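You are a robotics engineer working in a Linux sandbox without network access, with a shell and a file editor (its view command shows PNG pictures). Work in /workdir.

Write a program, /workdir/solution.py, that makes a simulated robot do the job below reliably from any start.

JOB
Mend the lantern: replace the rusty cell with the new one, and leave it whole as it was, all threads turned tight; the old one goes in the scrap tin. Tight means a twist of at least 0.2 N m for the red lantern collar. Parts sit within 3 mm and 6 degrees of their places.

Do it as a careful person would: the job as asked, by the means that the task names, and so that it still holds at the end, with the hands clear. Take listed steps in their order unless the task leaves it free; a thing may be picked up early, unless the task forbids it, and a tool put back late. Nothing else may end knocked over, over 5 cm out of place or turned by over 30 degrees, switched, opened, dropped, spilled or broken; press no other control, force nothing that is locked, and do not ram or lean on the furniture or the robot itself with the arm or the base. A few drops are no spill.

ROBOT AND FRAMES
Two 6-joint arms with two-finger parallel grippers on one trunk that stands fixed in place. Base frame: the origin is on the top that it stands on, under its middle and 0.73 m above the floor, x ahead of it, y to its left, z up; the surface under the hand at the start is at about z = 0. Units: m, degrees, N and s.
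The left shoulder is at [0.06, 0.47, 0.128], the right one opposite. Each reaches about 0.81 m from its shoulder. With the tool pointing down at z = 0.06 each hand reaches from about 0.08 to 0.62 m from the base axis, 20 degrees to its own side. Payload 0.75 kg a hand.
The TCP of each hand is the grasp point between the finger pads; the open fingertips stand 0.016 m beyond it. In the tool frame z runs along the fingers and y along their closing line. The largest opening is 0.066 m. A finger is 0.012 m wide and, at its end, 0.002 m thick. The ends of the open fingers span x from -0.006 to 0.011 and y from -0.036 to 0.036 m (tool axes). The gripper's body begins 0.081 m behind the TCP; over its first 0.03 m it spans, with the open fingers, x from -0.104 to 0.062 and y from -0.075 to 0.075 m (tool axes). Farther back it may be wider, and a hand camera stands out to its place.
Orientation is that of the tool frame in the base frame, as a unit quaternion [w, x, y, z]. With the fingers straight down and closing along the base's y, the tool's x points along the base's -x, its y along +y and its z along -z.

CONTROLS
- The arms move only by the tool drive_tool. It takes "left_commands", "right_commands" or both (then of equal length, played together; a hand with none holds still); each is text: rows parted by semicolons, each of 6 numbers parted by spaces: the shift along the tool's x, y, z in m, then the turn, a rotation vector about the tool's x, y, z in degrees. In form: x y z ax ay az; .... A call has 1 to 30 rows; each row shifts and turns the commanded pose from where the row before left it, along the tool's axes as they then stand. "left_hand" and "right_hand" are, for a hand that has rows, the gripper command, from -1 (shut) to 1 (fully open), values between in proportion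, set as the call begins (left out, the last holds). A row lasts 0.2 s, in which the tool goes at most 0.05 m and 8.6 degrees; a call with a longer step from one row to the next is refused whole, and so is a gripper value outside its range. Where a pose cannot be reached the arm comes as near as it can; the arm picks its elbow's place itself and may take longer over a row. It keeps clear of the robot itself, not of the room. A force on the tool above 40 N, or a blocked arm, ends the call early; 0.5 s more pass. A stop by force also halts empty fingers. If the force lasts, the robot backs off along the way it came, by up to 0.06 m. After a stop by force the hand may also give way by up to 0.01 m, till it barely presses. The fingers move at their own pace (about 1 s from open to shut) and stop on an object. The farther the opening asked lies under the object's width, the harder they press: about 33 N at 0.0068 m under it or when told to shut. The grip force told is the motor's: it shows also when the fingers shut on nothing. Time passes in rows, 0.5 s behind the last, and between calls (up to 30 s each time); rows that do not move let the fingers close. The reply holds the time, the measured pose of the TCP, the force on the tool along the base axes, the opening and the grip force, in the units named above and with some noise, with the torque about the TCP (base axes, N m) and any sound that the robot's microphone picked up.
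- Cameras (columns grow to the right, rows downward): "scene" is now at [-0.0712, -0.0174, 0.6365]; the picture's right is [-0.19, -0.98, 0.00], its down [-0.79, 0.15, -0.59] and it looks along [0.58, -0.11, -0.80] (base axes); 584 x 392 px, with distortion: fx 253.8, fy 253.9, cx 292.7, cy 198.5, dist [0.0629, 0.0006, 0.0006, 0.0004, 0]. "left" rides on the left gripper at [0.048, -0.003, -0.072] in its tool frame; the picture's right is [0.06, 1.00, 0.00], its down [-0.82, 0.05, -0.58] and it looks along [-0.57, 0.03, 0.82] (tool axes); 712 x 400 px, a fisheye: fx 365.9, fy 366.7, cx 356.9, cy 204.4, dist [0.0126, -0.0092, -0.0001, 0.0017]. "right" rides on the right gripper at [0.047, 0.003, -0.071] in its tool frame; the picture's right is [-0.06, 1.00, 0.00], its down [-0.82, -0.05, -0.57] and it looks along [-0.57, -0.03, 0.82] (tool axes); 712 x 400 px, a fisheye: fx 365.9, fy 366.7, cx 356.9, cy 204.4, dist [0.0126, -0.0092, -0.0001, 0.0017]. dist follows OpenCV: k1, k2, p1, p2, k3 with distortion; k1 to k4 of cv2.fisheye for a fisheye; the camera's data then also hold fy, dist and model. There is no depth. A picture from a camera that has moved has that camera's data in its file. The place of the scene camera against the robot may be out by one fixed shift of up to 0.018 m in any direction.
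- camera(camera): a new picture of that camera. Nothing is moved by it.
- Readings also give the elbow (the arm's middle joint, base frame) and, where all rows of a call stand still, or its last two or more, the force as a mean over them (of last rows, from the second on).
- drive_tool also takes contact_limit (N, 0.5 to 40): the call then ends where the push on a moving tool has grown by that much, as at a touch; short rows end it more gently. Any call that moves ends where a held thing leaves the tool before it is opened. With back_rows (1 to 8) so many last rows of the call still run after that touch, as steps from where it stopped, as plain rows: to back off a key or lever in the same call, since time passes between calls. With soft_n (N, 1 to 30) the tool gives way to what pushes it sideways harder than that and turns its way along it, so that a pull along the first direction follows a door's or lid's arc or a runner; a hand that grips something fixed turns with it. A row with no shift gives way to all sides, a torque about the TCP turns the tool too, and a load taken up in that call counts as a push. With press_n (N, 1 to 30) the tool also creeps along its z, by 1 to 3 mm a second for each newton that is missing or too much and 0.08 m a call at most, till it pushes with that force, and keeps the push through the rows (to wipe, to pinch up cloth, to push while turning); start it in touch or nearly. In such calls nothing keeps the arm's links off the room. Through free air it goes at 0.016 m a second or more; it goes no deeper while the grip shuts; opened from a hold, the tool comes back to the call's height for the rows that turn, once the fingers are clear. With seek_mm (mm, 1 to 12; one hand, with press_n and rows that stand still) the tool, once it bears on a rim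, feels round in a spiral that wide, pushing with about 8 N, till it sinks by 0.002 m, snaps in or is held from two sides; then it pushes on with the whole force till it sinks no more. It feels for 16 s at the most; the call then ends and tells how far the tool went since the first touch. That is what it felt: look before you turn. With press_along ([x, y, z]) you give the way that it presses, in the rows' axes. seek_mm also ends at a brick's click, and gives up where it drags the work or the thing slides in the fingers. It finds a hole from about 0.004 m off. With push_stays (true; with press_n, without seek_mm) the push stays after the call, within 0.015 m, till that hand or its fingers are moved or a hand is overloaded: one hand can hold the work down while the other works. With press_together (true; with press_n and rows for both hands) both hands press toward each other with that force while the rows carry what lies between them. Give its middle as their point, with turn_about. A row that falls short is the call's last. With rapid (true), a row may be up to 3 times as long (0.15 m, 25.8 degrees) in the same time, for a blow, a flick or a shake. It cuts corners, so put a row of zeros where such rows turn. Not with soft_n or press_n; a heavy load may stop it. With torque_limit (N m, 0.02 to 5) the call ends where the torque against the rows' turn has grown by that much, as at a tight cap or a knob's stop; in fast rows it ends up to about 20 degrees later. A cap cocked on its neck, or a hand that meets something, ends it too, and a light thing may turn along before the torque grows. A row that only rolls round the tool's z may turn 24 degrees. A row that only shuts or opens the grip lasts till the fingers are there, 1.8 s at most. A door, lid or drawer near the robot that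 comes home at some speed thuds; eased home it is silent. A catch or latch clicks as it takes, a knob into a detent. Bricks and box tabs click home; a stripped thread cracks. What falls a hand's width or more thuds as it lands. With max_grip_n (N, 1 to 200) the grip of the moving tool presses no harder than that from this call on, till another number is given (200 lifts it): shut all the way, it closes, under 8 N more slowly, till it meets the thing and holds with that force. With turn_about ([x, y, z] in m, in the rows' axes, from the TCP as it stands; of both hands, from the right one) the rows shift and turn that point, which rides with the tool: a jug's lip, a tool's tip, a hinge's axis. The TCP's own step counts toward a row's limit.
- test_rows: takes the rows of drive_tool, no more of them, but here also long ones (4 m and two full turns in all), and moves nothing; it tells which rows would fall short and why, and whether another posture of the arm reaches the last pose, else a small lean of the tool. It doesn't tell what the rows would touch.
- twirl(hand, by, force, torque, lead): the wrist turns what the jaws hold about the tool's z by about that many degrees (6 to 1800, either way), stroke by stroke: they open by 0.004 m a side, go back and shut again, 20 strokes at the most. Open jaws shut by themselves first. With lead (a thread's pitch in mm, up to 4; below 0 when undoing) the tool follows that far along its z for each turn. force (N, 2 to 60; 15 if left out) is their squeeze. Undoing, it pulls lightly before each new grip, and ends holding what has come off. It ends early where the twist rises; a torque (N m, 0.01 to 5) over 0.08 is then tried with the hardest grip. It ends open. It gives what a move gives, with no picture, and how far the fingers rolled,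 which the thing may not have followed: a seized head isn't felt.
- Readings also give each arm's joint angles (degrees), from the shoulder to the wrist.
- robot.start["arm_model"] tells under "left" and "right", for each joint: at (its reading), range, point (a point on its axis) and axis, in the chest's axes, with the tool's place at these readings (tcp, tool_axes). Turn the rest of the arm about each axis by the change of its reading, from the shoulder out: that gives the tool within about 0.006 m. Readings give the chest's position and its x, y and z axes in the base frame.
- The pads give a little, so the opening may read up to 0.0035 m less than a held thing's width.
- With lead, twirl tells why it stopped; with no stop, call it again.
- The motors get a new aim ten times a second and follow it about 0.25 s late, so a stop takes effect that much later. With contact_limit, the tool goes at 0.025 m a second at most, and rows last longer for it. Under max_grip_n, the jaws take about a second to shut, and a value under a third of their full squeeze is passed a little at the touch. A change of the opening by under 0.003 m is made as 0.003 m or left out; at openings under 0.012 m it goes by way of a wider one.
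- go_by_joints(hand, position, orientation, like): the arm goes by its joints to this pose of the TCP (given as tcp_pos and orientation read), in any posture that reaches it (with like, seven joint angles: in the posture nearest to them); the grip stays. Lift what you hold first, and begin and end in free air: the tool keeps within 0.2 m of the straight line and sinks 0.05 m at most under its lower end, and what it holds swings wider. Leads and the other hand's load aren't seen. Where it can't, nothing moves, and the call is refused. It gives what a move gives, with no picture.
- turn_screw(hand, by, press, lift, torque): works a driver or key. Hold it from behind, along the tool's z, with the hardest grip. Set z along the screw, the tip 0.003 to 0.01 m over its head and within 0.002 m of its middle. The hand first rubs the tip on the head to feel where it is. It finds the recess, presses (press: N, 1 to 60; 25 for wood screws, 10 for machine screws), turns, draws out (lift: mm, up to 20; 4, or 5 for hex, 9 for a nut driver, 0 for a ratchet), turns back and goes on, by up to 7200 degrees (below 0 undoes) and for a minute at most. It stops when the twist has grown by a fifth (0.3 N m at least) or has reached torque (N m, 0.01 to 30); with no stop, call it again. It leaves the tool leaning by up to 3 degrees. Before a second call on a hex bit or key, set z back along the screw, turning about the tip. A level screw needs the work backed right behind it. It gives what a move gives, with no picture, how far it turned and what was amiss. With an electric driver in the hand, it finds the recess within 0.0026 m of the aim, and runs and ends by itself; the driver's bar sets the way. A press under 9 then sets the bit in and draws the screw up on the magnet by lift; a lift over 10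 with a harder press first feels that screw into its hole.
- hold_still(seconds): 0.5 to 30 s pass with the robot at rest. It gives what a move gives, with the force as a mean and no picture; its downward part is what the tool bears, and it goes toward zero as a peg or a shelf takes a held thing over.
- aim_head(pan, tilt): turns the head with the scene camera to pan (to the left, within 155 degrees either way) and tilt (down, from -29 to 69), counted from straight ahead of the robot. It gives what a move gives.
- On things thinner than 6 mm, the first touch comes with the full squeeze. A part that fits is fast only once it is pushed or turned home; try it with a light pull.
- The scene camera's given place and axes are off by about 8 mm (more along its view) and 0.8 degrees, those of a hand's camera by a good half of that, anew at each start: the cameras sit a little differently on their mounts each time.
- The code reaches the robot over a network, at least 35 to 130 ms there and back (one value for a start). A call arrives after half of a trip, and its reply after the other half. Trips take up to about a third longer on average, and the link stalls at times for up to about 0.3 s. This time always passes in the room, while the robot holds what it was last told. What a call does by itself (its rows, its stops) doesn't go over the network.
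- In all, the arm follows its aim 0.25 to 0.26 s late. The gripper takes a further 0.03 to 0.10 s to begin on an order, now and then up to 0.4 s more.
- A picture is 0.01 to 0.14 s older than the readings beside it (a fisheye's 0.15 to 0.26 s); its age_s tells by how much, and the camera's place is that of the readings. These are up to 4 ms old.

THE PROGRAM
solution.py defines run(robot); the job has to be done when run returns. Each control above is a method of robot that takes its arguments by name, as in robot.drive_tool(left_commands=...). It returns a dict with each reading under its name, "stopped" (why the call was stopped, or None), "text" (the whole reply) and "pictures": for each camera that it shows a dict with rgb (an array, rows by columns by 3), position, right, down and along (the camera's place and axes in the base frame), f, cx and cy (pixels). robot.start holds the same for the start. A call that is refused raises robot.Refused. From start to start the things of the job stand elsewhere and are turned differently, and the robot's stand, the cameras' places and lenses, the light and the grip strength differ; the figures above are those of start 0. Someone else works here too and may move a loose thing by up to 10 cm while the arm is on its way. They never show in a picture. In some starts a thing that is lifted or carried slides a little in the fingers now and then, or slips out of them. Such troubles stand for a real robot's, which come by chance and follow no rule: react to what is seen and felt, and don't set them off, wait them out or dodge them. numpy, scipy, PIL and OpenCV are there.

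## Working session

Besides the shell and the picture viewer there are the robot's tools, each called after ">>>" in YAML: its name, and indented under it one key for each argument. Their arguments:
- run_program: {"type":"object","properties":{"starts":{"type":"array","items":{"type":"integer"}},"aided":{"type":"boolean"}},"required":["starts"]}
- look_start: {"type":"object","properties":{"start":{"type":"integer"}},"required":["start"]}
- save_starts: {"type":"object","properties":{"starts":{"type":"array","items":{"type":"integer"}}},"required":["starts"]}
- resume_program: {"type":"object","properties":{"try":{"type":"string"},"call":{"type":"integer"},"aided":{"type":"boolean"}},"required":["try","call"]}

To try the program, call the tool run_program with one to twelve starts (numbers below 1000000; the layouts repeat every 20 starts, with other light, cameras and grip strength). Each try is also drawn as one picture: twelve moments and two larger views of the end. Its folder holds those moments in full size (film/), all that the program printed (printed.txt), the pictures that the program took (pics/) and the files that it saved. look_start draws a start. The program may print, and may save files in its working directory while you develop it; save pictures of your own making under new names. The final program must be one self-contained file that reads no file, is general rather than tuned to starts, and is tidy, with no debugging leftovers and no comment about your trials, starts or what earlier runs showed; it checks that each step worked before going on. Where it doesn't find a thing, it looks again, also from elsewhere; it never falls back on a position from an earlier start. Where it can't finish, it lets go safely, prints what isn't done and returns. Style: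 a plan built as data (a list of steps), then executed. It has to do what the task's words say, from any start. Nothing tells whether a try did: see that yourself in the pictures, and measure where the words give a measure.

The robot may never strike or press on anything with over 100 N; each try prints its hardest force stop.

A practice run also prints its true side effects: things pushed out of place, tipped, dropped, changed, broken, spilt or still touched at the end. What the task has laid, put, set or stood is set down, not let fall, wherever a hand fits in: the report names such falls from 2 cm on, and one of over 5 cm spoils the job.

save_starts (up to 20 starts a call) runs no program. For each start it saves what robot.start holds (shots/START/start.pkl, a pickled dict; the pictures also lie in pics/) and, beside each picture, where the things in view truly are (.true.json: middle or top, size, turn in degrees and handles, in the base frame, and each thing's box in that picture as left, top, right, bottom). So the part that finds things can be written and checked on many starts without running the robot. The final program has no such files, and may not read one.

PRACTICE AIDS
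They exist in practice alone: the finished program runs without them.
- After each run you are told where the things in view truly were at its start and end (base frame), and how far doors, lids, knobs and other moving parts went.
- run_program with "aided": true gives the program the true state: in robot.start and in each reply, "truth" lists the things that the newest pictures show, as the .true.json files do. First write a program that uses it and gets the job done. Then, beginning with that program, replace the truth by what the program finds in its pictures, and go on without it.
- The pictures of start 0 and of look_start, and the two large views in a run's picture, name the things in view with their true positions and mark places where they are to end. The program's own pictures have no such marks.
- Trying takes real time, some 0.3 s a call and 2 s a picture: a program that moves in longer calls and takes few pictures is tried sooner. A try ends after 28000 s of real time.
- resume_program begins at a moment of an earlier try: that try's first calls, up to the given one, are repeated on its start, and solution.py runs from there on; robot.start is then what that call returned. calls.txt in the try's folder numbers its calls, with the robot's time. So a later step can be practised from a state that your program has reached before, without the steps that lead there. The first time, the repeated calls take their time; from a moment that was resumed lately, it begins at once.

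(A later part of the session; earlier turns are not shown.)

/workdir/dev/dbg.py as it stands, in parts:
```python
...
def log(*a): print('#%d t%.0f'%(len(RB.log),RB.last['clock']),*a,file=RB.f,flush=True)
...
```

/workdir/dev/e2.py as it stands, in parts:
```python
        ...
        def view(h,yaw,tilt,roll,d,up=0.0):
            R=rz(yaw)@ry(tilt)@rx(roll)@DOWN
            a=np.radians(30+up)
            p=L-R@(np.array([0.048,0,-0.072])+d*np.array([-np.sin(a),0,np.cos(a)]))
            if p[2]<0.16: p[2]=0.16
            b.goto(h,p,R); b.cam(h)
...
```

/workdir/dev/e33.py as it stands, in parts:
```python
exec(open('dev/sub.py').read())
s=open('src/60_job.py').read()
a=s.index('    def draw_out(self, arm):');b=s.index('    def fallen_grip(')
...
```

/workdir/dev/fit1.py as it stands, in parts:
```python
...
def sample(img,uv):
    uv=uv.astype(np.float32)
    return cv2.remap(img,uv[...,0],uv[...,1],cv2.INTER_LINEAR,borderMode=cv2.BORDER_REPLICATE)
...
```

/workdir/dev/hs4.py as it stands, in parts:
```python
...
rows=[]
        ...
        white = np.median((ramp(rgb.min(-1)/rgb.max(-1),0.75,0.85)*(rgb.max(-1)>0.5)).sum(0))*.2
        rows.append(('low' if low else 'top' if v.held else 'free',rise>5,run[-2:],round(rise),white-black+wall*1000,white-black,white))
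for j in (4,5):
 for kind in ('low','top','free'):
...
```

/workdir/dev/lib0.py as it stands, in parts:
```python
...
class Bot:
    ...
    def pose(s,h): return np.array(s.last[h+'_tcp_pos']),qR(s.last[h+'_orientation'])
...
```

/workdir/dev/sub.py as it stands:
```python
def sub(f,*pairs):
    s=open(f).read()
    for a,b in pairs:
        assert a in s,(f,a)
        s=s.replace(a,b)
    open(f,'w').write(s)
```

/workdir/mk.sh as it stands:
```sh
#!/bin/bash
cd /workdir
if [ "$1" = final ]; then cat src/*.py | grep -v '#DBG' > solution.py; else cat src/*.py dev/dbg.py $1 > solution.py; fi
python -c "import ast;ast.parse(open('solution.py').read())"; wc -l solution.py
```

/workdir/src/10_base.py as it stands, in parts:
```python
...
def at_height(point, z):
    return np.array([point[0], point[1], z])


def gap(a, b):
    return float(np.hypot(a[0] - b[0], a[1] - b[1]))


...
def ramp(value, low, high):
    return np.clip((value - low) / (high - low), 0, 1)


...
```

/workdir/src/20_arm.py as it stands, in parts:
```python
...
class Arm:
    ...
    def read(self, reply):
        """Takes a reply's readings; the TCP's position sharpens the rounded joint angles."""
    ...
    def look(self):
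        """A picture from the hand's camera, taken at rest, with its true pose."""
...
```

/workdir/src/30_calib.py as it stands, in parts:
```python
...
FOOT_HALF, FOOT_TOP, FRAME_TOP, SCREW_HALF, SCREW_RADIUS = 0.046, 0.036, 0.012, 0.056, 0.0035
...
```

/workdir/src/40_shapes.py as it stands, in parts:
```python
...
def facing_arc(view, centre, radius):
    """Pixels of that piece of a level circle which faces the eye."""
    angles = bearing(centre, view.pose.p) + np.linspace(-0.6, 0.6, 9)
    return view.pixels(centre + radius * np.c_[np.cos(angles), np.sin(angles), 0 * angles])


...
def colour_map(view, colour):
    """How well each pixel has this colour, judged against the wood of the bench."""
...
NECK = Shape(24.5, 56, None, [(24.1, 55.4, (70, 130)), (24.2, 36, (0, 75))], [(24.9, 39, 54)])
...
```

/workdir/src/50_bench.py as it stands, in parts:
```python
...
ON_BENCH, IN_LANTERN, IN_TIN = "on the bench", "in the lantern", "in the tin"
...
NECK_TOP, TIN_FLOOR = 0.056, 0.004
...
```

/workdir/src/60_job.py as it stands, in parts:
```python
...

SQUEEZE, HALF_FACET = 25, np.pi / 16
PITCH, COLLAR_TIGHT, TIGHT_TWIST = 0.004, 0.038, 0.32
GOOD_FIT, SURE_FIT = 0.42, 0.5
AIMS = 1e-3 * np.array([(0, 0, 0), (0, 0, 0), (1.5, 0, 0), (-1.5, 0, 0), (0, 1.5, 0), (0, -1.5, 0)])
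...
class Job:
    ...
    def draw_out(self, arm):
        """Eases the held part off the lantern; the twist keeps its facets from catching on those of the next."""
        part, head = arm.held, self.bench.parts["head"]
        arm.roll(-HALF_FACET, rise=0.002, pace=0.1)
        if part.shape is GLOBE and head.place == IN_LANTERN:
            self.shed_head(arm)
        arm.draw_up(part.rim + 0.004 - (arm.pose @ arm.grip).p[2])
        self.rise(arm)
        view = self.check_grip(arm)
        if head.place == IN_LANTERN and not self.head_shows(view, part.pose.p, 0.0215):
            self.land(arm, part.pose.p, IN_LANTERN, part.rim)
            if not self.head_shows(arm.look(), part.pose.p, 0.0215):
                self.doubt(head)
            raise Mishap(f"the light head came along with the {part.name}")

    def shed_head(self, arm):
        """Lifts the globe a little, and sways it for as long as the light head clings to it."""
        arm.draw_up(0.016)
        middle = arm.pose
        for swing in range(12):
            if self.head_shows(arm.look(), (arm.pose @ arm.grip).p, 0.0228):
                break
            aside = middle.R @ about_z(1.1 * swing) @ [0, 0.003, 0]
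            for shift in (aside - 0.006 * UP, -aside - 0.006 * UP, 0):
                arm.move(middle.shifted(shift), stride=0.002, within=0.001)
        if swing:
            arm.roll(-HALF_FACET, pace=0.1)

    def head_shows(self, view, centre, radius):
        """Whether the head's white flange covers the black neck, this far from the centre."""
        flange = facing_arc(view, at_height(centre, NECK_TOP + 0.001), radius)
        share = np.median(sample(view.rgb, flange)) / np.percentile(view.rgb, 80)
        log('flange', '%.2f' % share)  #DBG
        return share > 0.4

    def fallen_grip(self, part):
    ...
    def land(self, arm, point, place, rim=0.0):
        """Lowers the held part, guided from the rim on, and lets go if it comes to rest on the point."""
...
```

```bash
cd /workdir && python - <<'E'
s=open('dev/hs4.py').read()
s=s.replace("        rows.append(","        px=np.array([facing_arc(v, at_height(c,NECK_TOP), radius) for radius in radii]);gy=sample(colour_map(v,'grey'),px);dl=sample(colour_map(v,'dull'),px);w2=np.median(gy.sum(0))*.2;b2=np.median((dl-gy).sum(0))*.2\n        rows.append(").replace("white-black,white))","w2-black+wall*1000,w2-b2+wall*1000))").replace("for j in (4,5)","for j in (5,6)")
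open('dev/hs5.py','w').write(s)
E
python dev/hs5.py 033_start62 033_start93 033_start98 033_start94
```

```text
low False 62:0:3.5 94:0:6.3 62:0:7.1 93:0:7.2 94:0:7.3 98:0:7.3 62:0:7.4 94:2:7.6 94:0:7.8 62:0:8.0 62:0:8.0 62:3:8.7 93:0:8.7 94:0:8.8 62:0:9.0 94:0:9.2
low True 93:17:-0.6 98:17:-0.1 93:17:0.3 93:17:0.5 62:14:0.6 98:18:0.7 98:17:0.8 93:15:0.9 62:16:1.1 94:18:1.2 98:15:1.3 98:16:1.4 62:13:1.4 93:16:1.5 93:16:1.6 62:16:1.6 93:16:1.8 94:8:1.8 94:16:1.8 94:18:2.0 62:16:2.1 93:15:2.4 94:17:2.7 62:12:2.7 62:16:2.8 62:11:2.9 93:15:2.9 93:16:3.0 93:16:3.1 62:14:3.2 62:17:3.3 93:14:3.3 62:17:3.5 93:16:3.7 93:15:4.3 62:16:5.0 62:16:5.6
top False 98:0:2.8 94:0:3.8 62:0:4.1 93:0:4.9 93:0:6.9 98:0:7.5 98:0:9.2 93:0:9.4 62:0:10.3 62:0:10.6 62:0:11.0 62:0:11.0 93:0:11.1 62:0:11.3 94:0:11.4 94:0:11.6 62:0:11.6 94:0:11.8 62:0:12.0 62:0:12.4
top True 98:66:-10.0 98:69:-9.9 93:66:-9.8 98:68:-9.7 93:72:-9.6 93:68:-9.5 93:68:-9.3 94:48:-9.3 93:68:-9.2 62:68:-9.0 94:48:-6.2
free False 98:0:2.2 98:0:2.4 93:0:2.9 93:0:3.4 93:0:3.6 94:0:3.7 93:0:4.1 93:0:4.1 62:0:4.7
free True 

low False 62:0:5.9 94:0:8.4 94:2:9.1 93:0:9.3 94:0:9.3 62:0:9.5 98:0:9.5 62:0:9.7 94:0:9.7 62:0:9.7 62:0:10.4 94:0:10.6 62:0:10.8 93:0:10.9 94:0:11.1 62:3:11.2
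low True 93:17:2.3 98:17:2.3 93:17:2.5 93:17:2.7 62:14:2.9 98:17:2.9 93:15:3.0 98:18:3.1 98:15:3.3 98:16:3.3 93:16:3.4 62:16:3.5 62:13:3.8 94:18:4.0 94:18:4.0 62:16:4.0 93:16:4.1 94:16:4.3 93:16:4.4 62:16:4.4 93:15:4.5 94:8:4.5 62:11:4.8 93:15:4.9 62:12:5.0 94:17:5.0 93:16:5.1 93:14:5.2 62:16:5.3 62:14:5.7 93:16:5.9 93:16:5.9 62:17:6.0 62:17:6.1 93:15:6.4 62:16:7.7 62:16:7.9
top False 98:0:4.9 62:0:6.0 94:0:6.3 93:0:7.3 93:0:8.9 98:0:9.4 98:0:11.1 93:0:11.5 62:0:11.9 62:0:12.0 62:0:12.0 62:0:12.3 62:0:12.3 62:0:12.5 62:0:12.5 93:0:12.6 94:0:12.7 62:0:12.8 94:0:13.0 94:0:13.4
top True 93:68:-5.8 98:69:-5.7 98:68:-5.6 98:66:-5.5 93:66:-5.3 93:68:-5.3 93:72:-5.0 93:68:-4.8 62:68:-4.8 94:48:-4.6 94:48:-2.8
free False 98:0:4.3 98:0:4.5 93:0:5.5 93:0:5.7 93:0:5.8 94:0:6.0 93:0:6.1 93:0:6.2 62:0:6.9
free True 
```

```bash
cd /workdir && cat > /tmp/e.py <<'E'
exec(open('dev/sub.py').read())
sub('src/60_job.py',
('''        if head.place == IN_LANTERN and not self.head_shows(view, part.pose.p, 0.0215):
            self.land(arm, part.pose.p, IN_LANTERN, part.rim)
            if not self.head_shows(arm.look(), part.pose.p, 0.0215):
''','''        if head.place == IN_LANTERN and self.neck_cover(view) < BARE_NECK:
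            self.land(arm, part.pose.p, IN_LANTERN, part.rim)
            if self.neck_cover(arm.look()) < BARE_NECK:
'''),
('''            if self.head_shows(arm.look(), (arm.pose @ arm.grip).p, 0.0228):
''','''            if self.neck_cover(arm.look()) > TWO_FLANGES:
'''),
('''    def head_shows(self, view, centre, radius):
        """Whether the head's white flange covers the black neck, this far from the centre."""
        flange = facing_arc(view, at_height(centre, NECK_TOP + 0.001), radius)
        share = np.median(sample(view.rgb, flange)) / np.percentile(view.rgb, 80)
        log('flange', '%.2f' % share)  #DBG
        return share > 0.4
''','''    def neck_cover(self, view):
        """The width of the pale flanges that show at the neck's top, less that of its bare black face."""
        centre, eye, step = at_height(self.bench.lantern.p, NECK_TOP), view.pose.p, 0.0002
        pixels = np.array([facing_arc(view, centre, radius) for radius in np.arange(0.015, 0.033, step)])
        pale = sample(colour_map(view, "grey"), pixels)
        black = ramp(sample(view.rgb, pixels).max(-1) / np.percentile(view.rgb, 80), 0.55, 0.3)
        wall = (NECK_TOP - FOOT_TOP) * (gap(eye, centre) - NECK.radius) / (eye[2] - FOOT_TOP)
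        log('flange', '%.1f' % (1000 * (step * np.median((pale - black).sum(0)) + wall)))  #DBG
        return step * np.median((pale - black).sum(0)) + wall
'''),
('''SQUEEZE, HALF_FACET = 25, np.pi / 16
''','''SQUEEZE, HALF_FACET = 25, np.pi / 16
BARE_NECK, TWO_FLANGES = -0.0025, 0.0056
'''))
E
python /tmp/e.py && ./mk.sh && cat dev/sum.sh && cat dev/slip.py
```

```text
1988 solution.py
#!/bin/bash
# key events of a run
for d in runs/$1_*; do echo "== $d $(tail -1 $d/notes.txt | cut -d' ' -f1-2) $(tail -1 $d/printed.txt | cut -c1-90)"; grep -E "MISHAP|TROUBLE|Error|turn over|in seat|DROP" $d/notes.txt | cut -c1-150; done

SLIP=dict(rng=None,armed=None,p=0.45,done=set())
_grasp=Job.grasp
def grasp(self,arm,part,pose):
    if SLIP['rng'] is None: SLIP['rng']=np.random.default_rng(int(abs(self.worker.offsets).sum()*1e7))
    key=(part.name,part.place);SLIP['armed']=None
    _grasp(self,arm,part,pose)
    if not part.fallen and key not in SLIP['done'] and SLIP['rng'].random()<SLIP['p']: SLIP['armed']=SLIP['rng'].uniform(-.1,1.1)
    SLIP['done'].add(key)
Job.grasp=grasp
_follow=Arm.follow
def follow(self,way):
    if self.held and SLIP['armed'] is not None and gap(self.forward(way[-1]).p,self.forward(self.joints).p)>.04:
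        k=int(np.clip(SLIP['armed'],0,1)*len(way));SLIP['armed']=None
        if k: _follow(self,way[:k])
        log('DROP',self.held.name,'%d/%d'%(k,len(way)),mm((self.pose@self.grip).p-JOB[0].bench.lantern.p))
        rest=(way[k:k+2]+[way[-1]]*2)[:2] if k else [self.joints]*2
        self.send([self.command+q-self.joints for q in rest],opening=self.held.width+.009)
        self.set_opening(.066)
        self.held.width+=1
        try: raise Mishap('dev slip')
        finally: SLIP['fix']=self.held
    _follow(self,way)
Arm.follow=follow
JOB=[]
_init=Job.__init__
def init(self,robot): _init(self,robot);JOB[:]=[self];SLIP.update(rng=None,armed=None,done=set())
Job.__init__=init
_fh=Job.free_hands
def fh(self):
    try: _fh(self)
    finally:
        if SLIP.get('fix'): SLIP.pop('fix').width-=1
Job.free_hands=fh
```

>>> run_program:
  starts: [100,101,102,103,104,105,106,107]
  aided: true

```text
start 100: the program ran to its end; ended at 1057 s after 779 calls; force stops 0; side effects: none; picture: runs/034_start100/film.png
truly, at the start (base frame, m): cell middle [0.319, 0.05, 0.035], turned 66.0 degrees; white light head middle [0.33, 0.16, 0.085], turned -90.0 degrees; silver reflector middle [0.33, 0.16, 0.09], turned -90.0 degrees; clear lantern globe middle [0.33, 0.16, 0.092], turned -90.0 degrees; red lantern collar middle [0.33, 0.16, 0.059], turned -90.0 degrees; scrap tin top [0.348, -0.083, 0.004], turned -166.0 degrees; scrap tin middle [0.348, -0.083, 0.02], turned -166.0 degrees; red lantern foot middle [0.329, 0.16, 0.028], turned -90.0 degrees; leaflet middle [0.554, 0.165, 0.133], turned -88.0 degrees; porcelain fuse cover middle [0.38, -0.36, 0.016], turned -86.0 degrees; red cartridge fuse middle [0.275, -0.368, 0.011], turned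 -86.0 degrees; brown switch dome middle [0.49, -0.335, 0.013], turned -90.0 degrees
truly, at the end (base frame, m): white light head middle [0.33, 0.159, 0.085], turned -88.0 degrees; silver reflector middle [0.33, 0.158, 0.09], turned -89.0 degrees; clear lantern globe middle [0.33, 0.159, 0.092], turned -87.0 degrees; red lantern collar middle [0.331, 0.159, 0.059], turned 83.0 degrees; rusty cell middle [0.349, -0.082, 0.039], turned -142.0 degrees; scrap tin top [0.349, -0.083, 0.004], turned -166.0 degrees; porcelain fuse cover middle [0.38, -0.43, 0.016], turned -88.0 degrees; blue cartridge fuse middle [0.275, -0.434, 0.011], turned -87.0 degrees; porcelain fuse cover middle [0.38, -0.36, 0.016], turned -86.0 degrees; porcelain fuse cover middle [0.38, -0.5, 0.016], turned -93.0 degrees; red cartridge fuse middle [0.275, -0.368, 0.011], turned -86.0 degrees; yellow cartridge fuse middle [0.275, -0.5, 0.011], turned -95.0 degrees; porcelain tumbler switch middle [0.49, -0.42, 0.02], turned -90.0 degrees; porcelain tumbler switch middle [0.49, -0.5, 0.02], turned -90.0 degrees; brown switch dome middle [0.49, -0.335, 0.013], turned -90.0 degrees; red lantern foot middle [0.33, 0.159, 0.028], turned -90.0 degrees
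The lantern is mended.

start 101: the program ran to its end; ended at 689 s after 514 calls; force stops 0; side effects: none; picture: runs/034_start101/film.png
truly, at the start (base frame, m): cell middle [0.332, -0.04, 0.035], turned 100.0 degrees; white light head middle [0.33, 0.11, 0.085], turned -90.0 degrees; silver reflector middle [0.33, 0.11, 0.09], turned -90.0 degrees; clear lantern globe middle [0.33, 0.11, 0.092], turned -90.0 degrees; red lantern collar middle [0.33, 0.11, 0.059], turned -90.0 degrees; scrap tin top [0.265, -0.185, 0.004], turned -78.0 degrees; red lantern foot middle [0.329, 0.11, 0.028], turned -90.0 degrees; scrap tin middle [0.265, -0.185, 0.02], turned -78.0 degrees; leaflet middle [0.59, 0.196, 0.133], turned -74.0 degrees; porcelain fuse cover middle [0.38, -0.41, 0.016], turned -86.0 degrees; brown switch dome middle [0.49, -0.385, 0.013], turned -90.0 degrees; red cartridge fuse middle [0.275, -0.418, 0.011], turned -86.0 degrees
truly, at the end (base frame, m): cell middle [0.373, 0.004, 0.016], turned 135.0 degrees; white light head middle [0.163, 0.179, 0.029], turned -104.0 degrees; silver reflector middle [0.163, 0.179, 0.034], turned -104.0 degrees; clear lantern globe middle [0.196, -0.016, 0.033], turned -110.0 degrees; red lantern collar middle [0.253, 0.264, 0.021], turned 85.0 degrees; rusty cell middle [0.267, -0.185, 0.039], turned -138.0 degrees; scrap tin top [0.265, -0.185, 0.004], turned -78.0 degrees; porcelain fuse cover middle [0.38, -0.41, 0.016], turned -86.0 degrees; porcelain fuse cover middle [0.38, -0.48, 0.016], turned -88.0 degrees; red cartridge fuse middle [0.275, -0.418, 0.011], turned -86.0 degrees; blue cartridge fuse middle [0.275, -0.484, 0.011], turned -87.0 degrees; porcelain fuse cover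 middle [0.38, -0.55, 0.016], turned -93.0 degrees; yellow cartridge fuse middle [0.275, -0.55, 0.011], turned -95.0 degrees; brown switch dome middle [0.49, -0.385, 0.013], turned -90.0 degrees; porcelain tumbler switch middle [0.49, -0.47, 0.02], turned -90.0 degrees; porcelain tumbler switch middle [0.49, -0.55, 0.02], turned -90.0 degrees
Mishap: the left arm was stopped in row 12 (left hand): the held thing left the tool.
Stopped: there is no room to grip the fallen new cell. Not done: put the new cell in; put the light head back; put the reflector back, if it has come off; put the globe back; put the collar back; screw the collar tight; take the hands away.

start 102: the program ran to its end; ended at 674 s after 518 calls; force stops 0; side effects: none; picture: runs/034_start102/film.png
truly, at the start (base frame, m): cell middle [0.247, 0.079, 0.035], turned 69.0 degrees; white light head middle [0.28, 0.16, 0.085], turned -90.0 degrees; silver reflector middle [0.28, 0.16, 0.09], turned -90.0 degrees; clear lantern globe middle [0.28, 0.16, 0.092], turned -90.0 degrees; red lantern collar middle [0.28, 0.16, 0.059], turned -90.0 degrees; scrap tin top [0.302, -0.131, 0.004], turned -88.0 degrees; porcelain fuse cover middle [0.33, -0.5, 0.016], turned -93.0 degrees; porcelain fuse cover middle [0.33, -0.43, 0.016], turned -88.0 degrees; porcelain tumbler switch middle [0.44, -0.5, 0.02], turned -90.0 degrees; porcelain tumbler switch middle [0.44, -0.42, 0.02], turned -90.0 degrees; porcelain fuse cover middle [0.33, -0.36, 0.016], turned -86.0 degrees; brown switch dome middle [0.44, -0.335, 0.013], turned -90.0 degrees; yellow cartridge fuse middle [0.225, -0.5, 0.011], turned -95.0 degrees; blue cartridge fuse middle [0.225, -0.434, 0.011], turned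 -87.0 degrees; red cartridge fuse middle [0.225, -0.368, 0.011], turned -86.0 degrees; red lantern foot middle [0.279, 0.16, 0.028], turned -90.0 degrees
truly, at the end (base frame, m): cell middle [0.247, 0.024, 0.016], turned 0.0 degrees; white light head middle [0.292, -0.002, 0.029], turned -118.0 degrees; silver reflector middle [0.291, -0.001, 0.034], turned -118.0 degrees; clear lantern globe middle [0.192, -0.021, 0.033], turned -108.0 degrees; red lantern collar middle [0.313, 0.339, 0.021], turned 115.0 degrees; rusty cell middle [0.3, -0.131, 0.039], turned -137.0 degrees; scrap tin top [0.302, -0.131, 0.004], turned -88.0 degrees; porcelain fuse cover middle [0.33, -0.43, 0.016], turned -88.0 degrees; porcelain fuse cover middle [0.33, -0.36, 0.016], turned -86.0 degrees; porcelain fuse cover middle [0.33, -0.5, 0.016], turned -93.0 degrees; blue cartridge fuse middle [0.225, -0.434, 0.011], turned -87.0 degrees; red cartridge fuse middle [0.225, -0.368, 0.011], turned -86.0 degrees; porcelain tumbler switch middle [0.44, -0.42, 0.02], turned -90.0 degrees; yellow cartridge fuse middle [0.225, -0.5, 0.011], turned -95.0 degrees; brown switch dome middle [0.44, -0.335, 0.013], turned -90.0 degrees; porcelain tumbler switch middle [0.44, -0.5, 0.02], turned -90.0 degrees
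Mishap: the left arm was stopped in row 12 (left hand): the held thing left the tool.
Stopped: there is no room to grip the fallen new cell. Not done: put the new cell in; put the light head back; put the reflector back, if it has come off; put the globe back; put the collar back; screw the collar tight; take the hands away.

start 103: the program ran to its end; ended at 923 s after 730 calls; force stops 0; side effects: none; picture: runs/034_start103/film.png
truly, at the start (base frame, m): cell middle [0.201, -0.004, 0.035], turned 87.0 degrees; white light head middle [0.33, 0.16, 0.085], turned -90.0 degrees; silver reflector middle [0.33, 0.16, 0.09], turned -90.0 degrees; clear lantern globe middle [0.33, 0.16, 0.092], turned -90.0 degrees; red lantern collar middle [0.33, 0.16, 0.059], turned -90.0 degrees; scrap tin top [0.348, -0.005, 0.004], turned -96.0 degrees; scrap tin middle [0.348, -0.005, 0.02], turned -96.0 degrees; red lantern foot middle [0.329, 0.16, 0.028], turned -90.0 degrees; leaflet middle [0.562, 0.239, 0.133], turned -79.0 degrees; porcelain fuse cover middle [0.38, -0.36, 0.016], turned -86.0 degrees; red cartridge fuse middle [0.275, -0.368, 0.011], turned -86.0 degrees; brown switch dome middle [0.49, -0.335, 0.013], turned -90.0 degrees
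truly, at the end (base frame, m): white light head middle [0.33, 0.16, 0.085], turned -75.0 degrees; silver reflector middle [0.33, 0.16, 0.09], turned -79.0 degrees; clear lantern globe middle [0.33, 0.16, 0.092], turned -85.0 degrees; red lantern collar middle [0.33, 0.16, 0.059], turned -162.0 degrees; rusty cell middle [0.347, -0.003, 0.039], turned -98.0 degrees; scrap tin top [0.348, -0.005, 0.004], turned -96.0 degrees; porcelain fuse cover middle [0.38, -0.43, 0.016], turned -88.0 degrees; blue cartridge fuse middle [0.275, -0.434, 0.011], turned -87.0 degrees; porcelain fuse cover middle [0.38, -0.36, 0.016], turned -86.0 degrees; red cartridge fuse middle [0.275, -0.368, 0.011], turned -86.0 degrees; porcelain fuse cover middle [0.38, -0.5, 0.016], turned -93.0 degrees; yellow cartridge fuse middle [0.275, -0.5, 0.011], turned -95.0 degrees; porcelain tumbler switch middle [0.49, -0.42, 0.02], turned -90.0 degrees; porcelain tumbler switch middle [0.49, -0.5, 0.02], turned -90.0 degrees; brown switch dome middle [0.49, -0.335, 0.013], turned -90.0 degrees; leaflet middle [0.562, 0.239, 0.133], turned -79.0 degrees
The lantern is mended.

start 104: the program ran to its end; ended at 1038 s after 818 calls; force stops 0; side effects: none; picture: runs/034_start104/film.png
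truly, at the start (base frame, m): cell middle [0.233, -0.017, 0.035], turned 73.0 degrees; white light head middle [0.33, 0.11, 0.085], turned -90.0 degrees; silver reflector middle [0.33, 0.11, 0.09], turned -90.0 degrees; clear lantern globe middle [0.33, 0.11, 0.092], turned -90.0 degrees; red lantern collar middle [0.33, 0.11, 0.059], turned -90.0 degrees; scrap tin top [0.381, -0.082, 0.004], turned -75.0 degrees; scrap tin middle [0.381, -0.082, 0.02], turned -75.0 degrees; red lantern foot middle [0.329, 0.11, 0.028], turned -90.0 degrees; leaflet middle [0.605, 0.216, 0.133], turned -100.0 degrees; porcelain fuse cover middle [0.38, -0.41, 0.016], turned -86.0 degrees; brown switch dome middle [0.49, -0.385, 0.013], turned -90.0 degrees; red cartridge fuse middle [0.275, -0.418, 0.011], turned -86.0 degrees
truly, at the end (base frame, m): white light head middle [0.329, 0.111, 0.085], turned -89.0 degrees; silver reflector middle [0.328, 0.111, 0.09], turned -90.0 degrees; clear lantern globe middle [0.329, 0.111, 0.092], turned -89.0 degrees; red lantern collar middle [0.33, 0.11, 0.059], turned 87.0 degrees; rusty cell middle [0.381, -0.079, 0.039], turned -142.0 degrees; scrap tin top [0.381, -0.082, 0.004], turned -75.0 degrees; porcelain fuse cover middle [0.38, -0.41, 0.016], turned -86.0 degrees; red cartridge fuse middle [0.275, -0.418, 0.011], turned -86.0 degrees; porcelain fuse cover middle [0.38, -0.48, 0.016], turned -88.0 degrees; blue cartridge fuse middle [0.275, -0.484, 0.011], turned -87.0 degrees; porcelain fuse cover middle [0.38, -0.55, 0.016], turned -93.0 degrees; yellow cartridge fuse middle [0.275, -0.55, 0.011], turned -95.0 degrees; brown switch dome middle [0.49, -0.385, 0.013], turned -90.0 degrees; porcelain tumbler switch middle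 [0.49, -0.47, 0.02], turned -90.0 degrees; porcelain tumbler switch middle [0.49, -0.55, 0.02], turned -90.0 degrees; red lantern foot middle [0.329, 0.11, 0.028], turned -91.0 degrees
The lantern is mended.

start 105: the program ran to its end; ended at 1030 s after 813 calls; force stops 0; side effects: none; picture: runs/034_start105/film.png
truly, at the start (base frame, m): cell middle [0.387, 0.027, 0.035], turned -180.0 degrees; white light head middle [0.33, 0.16, 0.085], turned -90.0 degrees; silver reflector middle [0.33, 0.16, 0.09], turned -90.0 degrees; clear lantern globe middle [0.33, 0.16, 0.092], turned -90.0 degrees; red lantern collar middle [0.33, 0.16, 0.059], turned -90.0 degrees; scrap tin top [0.287, -0.127, 0.004], turned -169.0 degrees; scrap tin middle [0.287, -0.127, 0.02], turned -169.0 degrees; red lantern foot middle [0.329, 0.16, 0.028], turned -90.0 degrees; leaflet middle [0.569, 0.11, 0.133], turned -95.0 degrees; porcelain fuse cover middle [0.38, -0.36, 0.016], turned -86.0 degrees; red cartridge fuse middle [0.275, -0.368, 0.011], turned -86.0 degrees; brown switch dome middle [0.49, -0.335, 0.013], turned -90.0 degrees
truly, at the end (base frame, m): white light head middle [0.33, 0.16, 0.085], turned -86.0 degrees; silver reflector middle [0.329, 0.16, 0.09], turned -87.0 degrees; clear lantern globe middle [0.329, 0.16, 0.092], turned -84.0 degrees; red lantern collar middle [0.33, 0.16, 0.059], turned -103.0 degrees; rusty cell middle [0.288, -0.127, 0.039], turned -106.0 degrees; scrap tin top [0.287, -0.127, 0.004], turned -169.0 degrees; porcelain fuse cover middle [0.38, -0.43, 0.016], turned -88.0 degrees; blue cartridge fuse middle [0.275, -0.434, 0.011], turned -87.0 degrees; porcelain fuse cover middle [0.38, -0.36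, 0.016], turned -86.0 degrees; porcelain fuse cover middle [0.38, -0.5, 0.016], turned -93.0 degrees; red cartridge fuse middle [0.275, -0.368, 0.011], turned -86.0 degrees; yellow cartridge fuse middle [0.275, -0.5, 0.011], turned -95.0 degrees; porcelain tumbler switch middle [0.49, -0.42, 0.02], turned -90.0 degrees; brown switch dome middle [0.49, -0.335, 0.013], turned -90.0 degrees; porcelain tumbler switch middle [0.49, -0.5, 0.02], turned -90.0 degrees; red lantern foot middle [0.329, 0.16, 0.028], turned -91.0 degrees
The lantern is mended.

start 106: the program ran to its end; ended at 1069 s after 806 calls; force stops 0; side effects: none; picture: runs/034_start106/film.png
truly, at the start (base frame, m): cell middle [0.366, -0.09, 0.035], turned 52.0 degrees; white light head middle [0.28, 0.11, 0.085], turned -90.0 degrees; silver reflector middle [0.28, 0.11, 0.09], turned -90.0 degrees; clear lantern globe middle [0.28, 0.11, 0.092], turned -90.0 degrees; red lantern collar middle [0.28, 0.11, 0.059], turned -90.0 degrees; scrap tin top [0.162, -0.064, 0.004], turned 26.0 degrees; leaflet middle [0.547, 0.201, 0.133], turned -94.0 degrees; red lantern foot middle [0.279, 0.11, 0.028], turned -90.0 degrees; scrap tin middle [0.162, -0.064, 0.02], turned 26.0 degrees; brown switch dome middle [0.44, -0.385, 0.013], turned -90.0 degrees; porcelain fuse cover middle [0.33, -0.41, 0.016], turned -86.0 degrees; red cartridge fuse middle [0.225, -0.418, 0.011], turned -86.0 degrees; porcelain fuse cover middle [0.33, -0.48, 0.016], turned -88.0 degrees; porcelain tumbler switch middle [0.44, -0.47, 0.02], turned -90.0 degrees
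truly, at the end (base frame, m): white light head middle [0.28, 0.109, 0.085], turned -76.0 degrees; silver reflector middle [0.28, 0.11, 0.09], turned -78.0 degrees; clear lantern globe middle [0.28, 0.11, 0.092], turned -105.0 degrees; red lantern collar middle [0.28, 0.11, 0.059], turned 61.0 degrees; rusty cell middle [0.161, -0.063, 0.039], turned -110.0 degrees; scrap tin top [0.162, -0.064, 0.004], turned 26.0 degrees; porcelain fuse cover middle [0.33, -0.41, 0.016], turned -86.0 degrees; porcelain fuse cover middle [0.33, -0.48, 0.016], turned -88.0 degrees; red cartridge fuse middle [0.225, -0.418, 0.011], turned -86.0 degrees; blue cartridge fuse middle [0.225, -0.484, 0.011], turned -87.0 degrees; porcelain fuse cover middle [0.33, -0.55, 0.016], turned -93.0 degrees; brown switch dome middle [0.44, -0.385, 0.013], turned -90.0 degrees; porcelain tumbler switch middle [0.44, -0.47, 0.02], turned -90.0 degrees; yellow cartridge fuse middle [0.225, -0.55, 0.011], turned -95.0 degrees; porcelain tumbler switch middle [0.44, -0.55, 0.02], turned -90.0 degrees; leaflet middle [0.547, 0.201, 0.133], turned -94.0 degrees
Mishap: the left arm was stopped in row 12 (left hand): the held thing left the tool.
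Mishap: the globe is not where it was.
The lantern is mended.

start 107: the program ran to its end; ended at 1032 s after 808 calls; force stops 0; side effects: none; picture: runs/034_start107/film.png
truly, at the start (base frame, m): cell middle [0.356, -0.037, 0.035], turned -126.0 degrees; white light head middle [0.28, 0.06, 0.085], turned -90.0 degrees; silver reflector middle [0.28, 0.06, 0.09], turned -90.0 degrees; clear lantern globe middle [0.28, 0.06, 0.092], turned -90.0 degrees; red lantern collar middle [0.28, 0.06, 0.059], turned -90.0 degrees; scrap tin top [0.264, -0.196, 0.004], turned -122.0 degrees; scrap tin middle [0.264, -0.196, 0.02], turned -122.0 degrees; red lantern foot middle [0.279, 0.06, 0.028], turned -90.0 degrees; leaflet middle [0.588, 0.105, 0.133], turned -95.0 degrees; brown switch dome middle [0.44, -0.435, 0.013], turned -90.0 degrees; porcelain fuse cover middle [0.33, -0.46, 0.016], turned -86.0 degrees; red cartridge fuse middle [0.225, -0.468, 0.011], turned -86.0 degrees
truly, at the end (base frame, m): white light head middle [0.281, 0.059, 0.085], turned -57.0 degrees; silver reflector middle [0.281, 0.058, 0.09], turned -58.0 degrees; clear lantern globe middle [0.281, 0.059, 0.092], turned -76.0 degrees; red lantern collar middle [0.281, 0.059, 0.059], turned 69.0 degrees; rusty cell middle [0.264, -0.196, 0.039], turned -133.0 degrees; scrap tin top [0.264, -0.196, 0.004], turned -122.0 degrees; porcelain fuse cover middle [0.33, -0.46, 0.016], turned -86.0 degrees; porcelain fuse cover middle [0.33, -0.53, 0.016], turned -88.0 degrees; red cartridge fuse middle [0.225, -0.468, 0.011], turned -86.0 degrees; brown switch dome middle [0.44, -0.435, 0.013], turned -90.0 degrees; blue cartridge fuse middle [0.225, -0.534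, 0.011], turned -87.0 degrees; porcelain tumbler switch middle [0.44, -0.52, 0.02], turned -90.0 degrees; porcelain fuse cover middle [0.33, -0.6, 0.016], turned -93.0 degrees; yellow cartridge fuse middle [0.225, -0.6, 0.011], turned -95.0 degrees; porcelain tumbler switch middle [0.44, -0.6, 0.02], turned -90.0 degrees; scrap tin middle [0.264, -0.196, 0.02], turned -122.0 degrees
The lantern is mended.
```

```bash
cd /workdir && dev/sum.sh 034; for s in 101 102; do echo; grep -n "STEP put the new" -A40 runs/034_start$s/notes.txt | cut -c1-230; done; for r in runs/034*; do grep -E " flange" $r/notes.txt | awk '{printf "%s ", $4}'; echo; done
```

```text
== runs/034_start100 #775 t1052 The lantern is mended.
== runs/034_start101 #505 t674 Stopped: there is no room to grip the fallen new cell. Not done: put the new cell in; put 
#467 t618 MISHAP the left arm was stopped in row 12 (left hand): the held thing left the tool
#483 t638 in seat? new cell [-7.  8.  8.] 0.29
#505 t674 TROUBLE there is no room to grip the fallen new cell
== runs/034_start102 #509 t660 Stopped: there is no room to grip the fallen new cell. Not done: put the new cell in; put 
#478 t616 MISHAP the left arm was stopped in row 12 (left hand): the held thing left the tool
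#493 t634 in seat? new cell [-6.4  7.9  8. ] 0.29
#509 t660 TROUBLE there is no room to grip the fallen new cell
== runs/034_start103 #726 t918 The lantern is mended.
== runs/034_start104 #814 t1034 The lantern is mended.
== runs/034_start105 #809 t1025 The lantern is mended.
== runs/034_start106 #802 t1064 The lantern is mended.
#203 t270 MISHAP the left arm was stopped in row 12 (left hand): the held thing left the tool
#219 t296 in seat? collar [ 5.1 -7.9 51. ] 0.37
#563 t739 MISHAP the globe is not where it was
== runs/034_start107 #804 t1026 The lantern is mended.

112:#444 t582 STEP put the new cell in
113-#449 t591 recognise new cell (array([325.7, -45.1,   0. ]), array([0., 0.])) 0.95
114-#449 t591 transfer new cell left lean 20.0 in the lantern [326.  104.2   0. ]
115-#453 t595 refine new cell [326.  -45.6   0. ] [ 0.4 -0.5  0. ] 0.73
116-#465 t612 lower False 92.1(-0.2,0.7)F1.9 89.7(-0.6,0.8)F1.8 87.0(-0.5,0.4)F2.2 82.5(-0.1,-0.9)F0.6 80.2(-0.4,-0.2)F1.4 77.8(-0.4,-0.7)F2.2 75.4(-0.6,-0.1)F2.2 72.4(-0.6,-0.2)F2.0 68.6(-0.5,-0.0)F1.8 67.9(-0.5,-0.2)F1.7 67.6(-0
117-#466 t614 closed new cell 0.0309 24.8 [324.9 -42.5  65. ]
118-#467 t618    [drive_tool] stopped in row 12 (left hand): the held thing left the tool; the commanded pose is now the measured one []
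119-#467 t618 MISHAP the left arm was stopped in row 12 (left hand): the held thing left the tool
120-#473 t626           TRUE new 373 4 16 y135 t90
121-#473 t626 recognise collar (array([251. , 259.9,   0. ]), array([0., 0.])) 0.98
122-#476 t630 recognise globe (array([190.6, -20.1,   0. ]), array([0., 0.])) 0.76
123-#479 t634 recognise head (array([160. , 175.7,   0. ]), array([0., 0.])) 0.67
124-#483 t638 in seat? new cell [-7.  8.  8.] 0.29
125-#491 t649 recognise new cell (array([343.4, -26.4,  16. ]), array([44.6, 90. ])) 0.37
126-#495 t655 recognise new cell (array([386.8,  16.5,  15.2]), array([-142.6,   71.8])) 0.40
127-#499 t661 recognise new cell (array([343.6, -26.3,  16. ]), array([44.5, 90. ])) 0.72
128-#502 t666 recognise new cell (array([344.7, -25.3,  15.8]), array([49.7, 80.6])) 0.55
129-#505 t674 recognise new cell (array([342.2, -28. ,  16. ]), array([44.4, 90. ])) 0.66
130-#505 t674 TROUBLE there is no room to grip the fallen new cell

113:#454 t581 STEP put the new cell in
114-#460 t590 recognise new cell (array([245.9,  79.7,   0. ]), array([0., 0.])) 0.88
115-#460 t590 transfer new cell left lean 0.0 in the lantern [278.7 160.5   0. ]
116-#465 t595 refine new cell [245.7  79.7   0. ] [-0.2 -0.   0. ] 0.80
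117-#476 t610 lower False 89.4(-0.5,1.9)F2.2 86.5(-0.0,0.5)F2.1 83.9(-0.2,1.1)F2.5 80.4(-0.2,0.3)F2.1 77.1(0.0,0.6)F2.2 72.8(-0.5,-1.1)F1.9 69.9(-0.5,-0.9)F1.8 69.5(-0.4,-1.1)F1.4 68.8(-0.3,-0.8)F1.8 67.9(-0.4,-0.9)F2.1 maxF 2.5
118-#477 t612 closed new cell 0.0313 21.8 [245.5  80.1  66.7]
119-#478 t616    [drive_tool] stopped in row 12 (left hand): the held thing left the tool; the commanded pose is now the measured one []
120-#478 t616 MISHAP the left arm was stopped in row 12 (left hand): the held thing left the tool
121-#482 t622           TRUE new 247 24 16 y0 t90
122-#482 t622 recognise collar (array([311.4, 339.9,   0. ]), array([0., 0.])) 0.79
123-#486 t627 recognise globe (array([190.9, -20.6,   0. ]), array([0., 0.])) 0.69
124-#489 t630 recognise head (array([290.4,  -1. ,   0. ]), array([0., 0.])) 0.60
125-#493 t634 in seat? new cell [-6.4  7.9  8. ] 0.29
126-#500 t644 recognise new cell (array([246.1,  -3.7,  15.8]), array([91.3, 82.1])) 0.55
127-#503 t650 recognise new cell (array([245.9,  -3.5,  15.9]), array([89.8, 83.2])) 0.50
128-#506 t655 recognise new cell (array([245.5,  -3.3,  15.9]), array([90.2, 82.9])) 0.58
129-#509 t660 recognise new cell (array([245.8,  -2.8,  15.9]), array([90.1, 82.7])) 0.51
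130-#509 t660 TROUBLE there is no room to grip the fallen new cell
4.7 8.5 11.0 
7.0 9.9 11.8 
6.2 8.1 10.6 
5.2 8.6 10.7 
4.4 8.2 9.8 
3.8 7.5 10.1 
6.2 8.4 11.8 
3.8 1.5 1.8 9.4 10.0 
```

View /workdir/runs/034_start101/film.png

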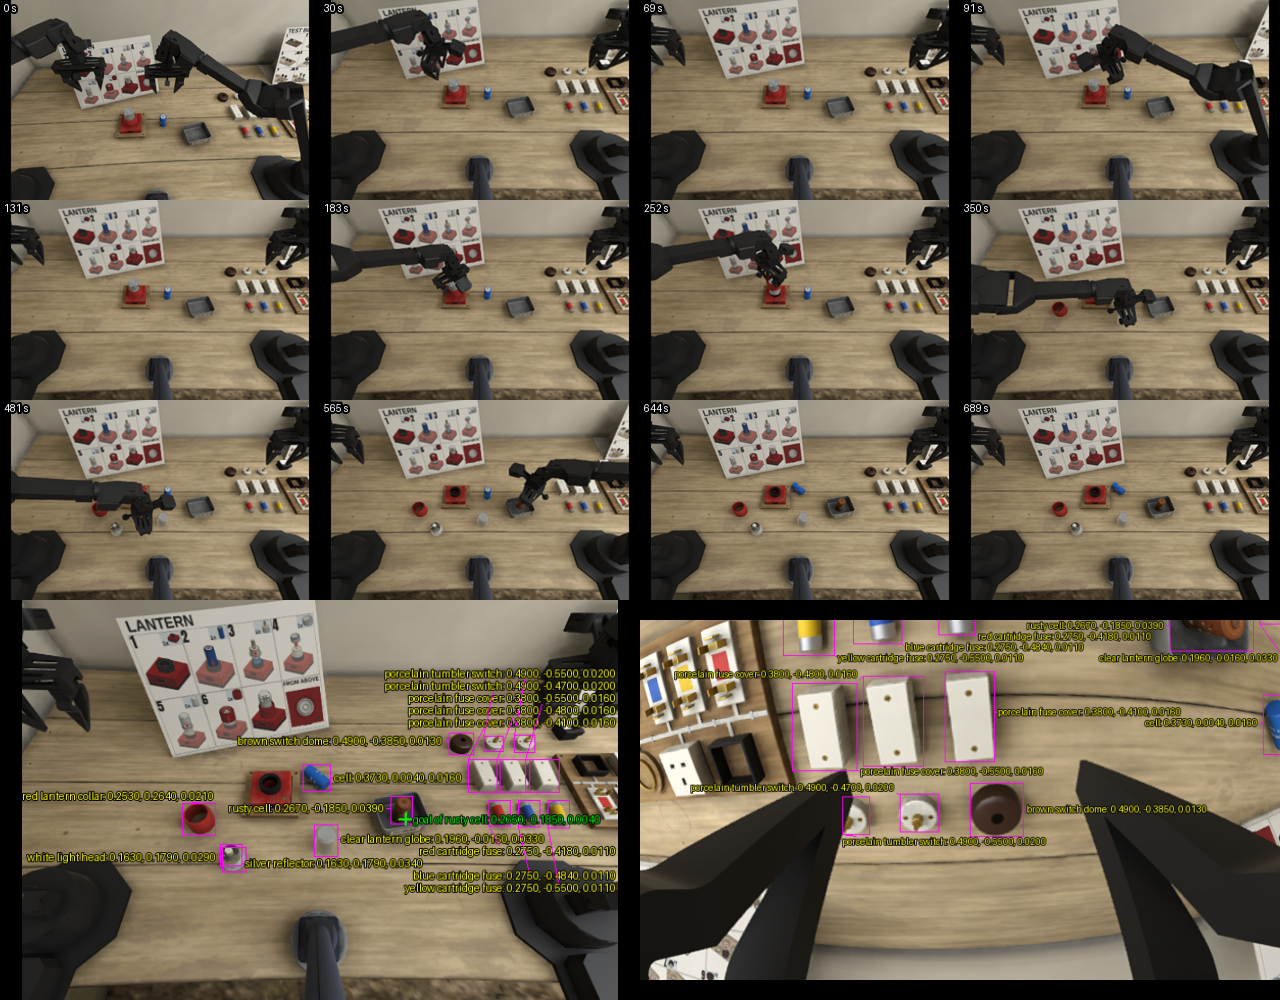

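View /workdir/runs/034_start102/film.png

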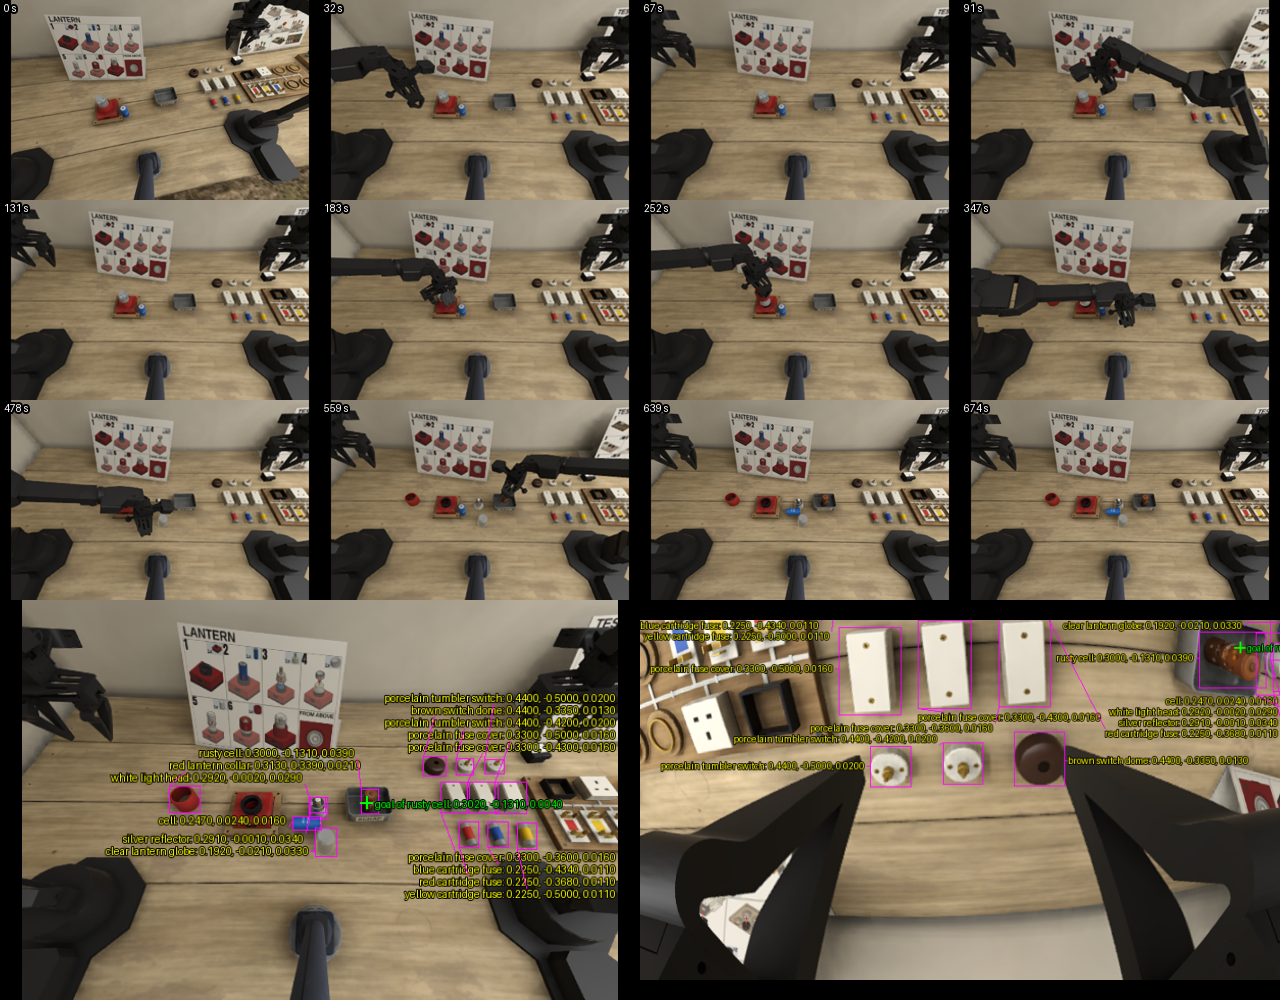

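```bash
cd /workdir && cp -r src dev/src_v034 && ls runs/*/checkpoints.pkl | wc -l; ls runs | cut -d_ -f1 | uniq -c | tr '\n' ' '; echo; grep -hE "left the tool|left the fingers" -B3 -A8 runs/0{1[0-9],2[0-7],34}_*/notes.txt | grep -E "MISHAP|TRUE|closed" | cut -c1-130 | head -90
```

```text
79
      1 002       3 003       2 004       3 005       1 006       1 007       1 008       2 009       2 010       1 011       1 012       1 013       2 014       2 015       4 016       1 017      12 018       1 019      10 020       2 021       8 022       1 023       1 024       1 025       1 026      12 027       6 028       1 029       4 030       4 031       4 032       4 033       8 034 
#249 t350 closed head 0.0378 22.1 [324.7 106.2  76.9]
#253 t354           TRUE head 328 112 121 y-91 t1 | refl 328 112 126 y-92 t1
#254 t357 MISHAP the left arm was stopped: stopped in row 5 (left hand): the held thing left the tool; the commanded pose is now t
#256 t358           TRUE head 189 172 19 y-173 t101 | refl 196 167 19 y50 t90
#260 t363           TRUE old 330 111 43 y-90 t0
#447 t698 MISHAP the right arm was stopped in row 1 (right hand): the held thing left the tool
#456 t596 closed new cell 0.0311 22.6 [324.9 -43.8  66.4]
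#457 t599 MISHAP the left arm was stopped in row 9 (left hand): the held thing left the tool
#464 t609           TRUE new 331 -38 35 y104 t0
#487 t617 closed rusty cell 0.031 25.9 [230.8 -21.8  65.7]
#488 t620 MISHAP the right arm was stopped in row 8 (right hand): the held thing left the tool
#495 t632           TRUE old 243 -22 35 y-100 t0
#396 t507 closed rusty cell 0.031 23.9 [230.9 -21.9  66.5]
#397 t509 MISHAP the right arm was stopped in row 9 (right hand): the held thing left the tool
#468 t614 closed rusty cell 0.031 24.3 [230.2 -22.8  65. ]
#469 t617 MISHAP the right arm was stopped in row 11 (right hand): the held thing left the tool
#476 t628           TRUE old 215 -30 35 y-101 t0
#466 t614 closed new cell 0.0309 24.8 [324.9 -42.5  65. ]
#467 t618 MISHAP the left arm was stopped in row 12 (left hand): the held thing left the tool
#473 t626           TRUE new 373 4 16 y135 t90
#477 t612 closed new cell 0.0313 21.8 [245.5  80.1  66.7]
#478 t616 MISHAP the left arm was stopped in row 12 (left hand): the held thing left the tool
#482 t622           TRUE new 247 24 16 y0 t90
#202 t267           TRUE collar 262 296 162 y99 t1
#203 t270 MISHAP the left arm was stopped in row 12 (left hand): the held thing left the tool
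#210 t282           TRUE collar 274 307 21 y112 t0
```

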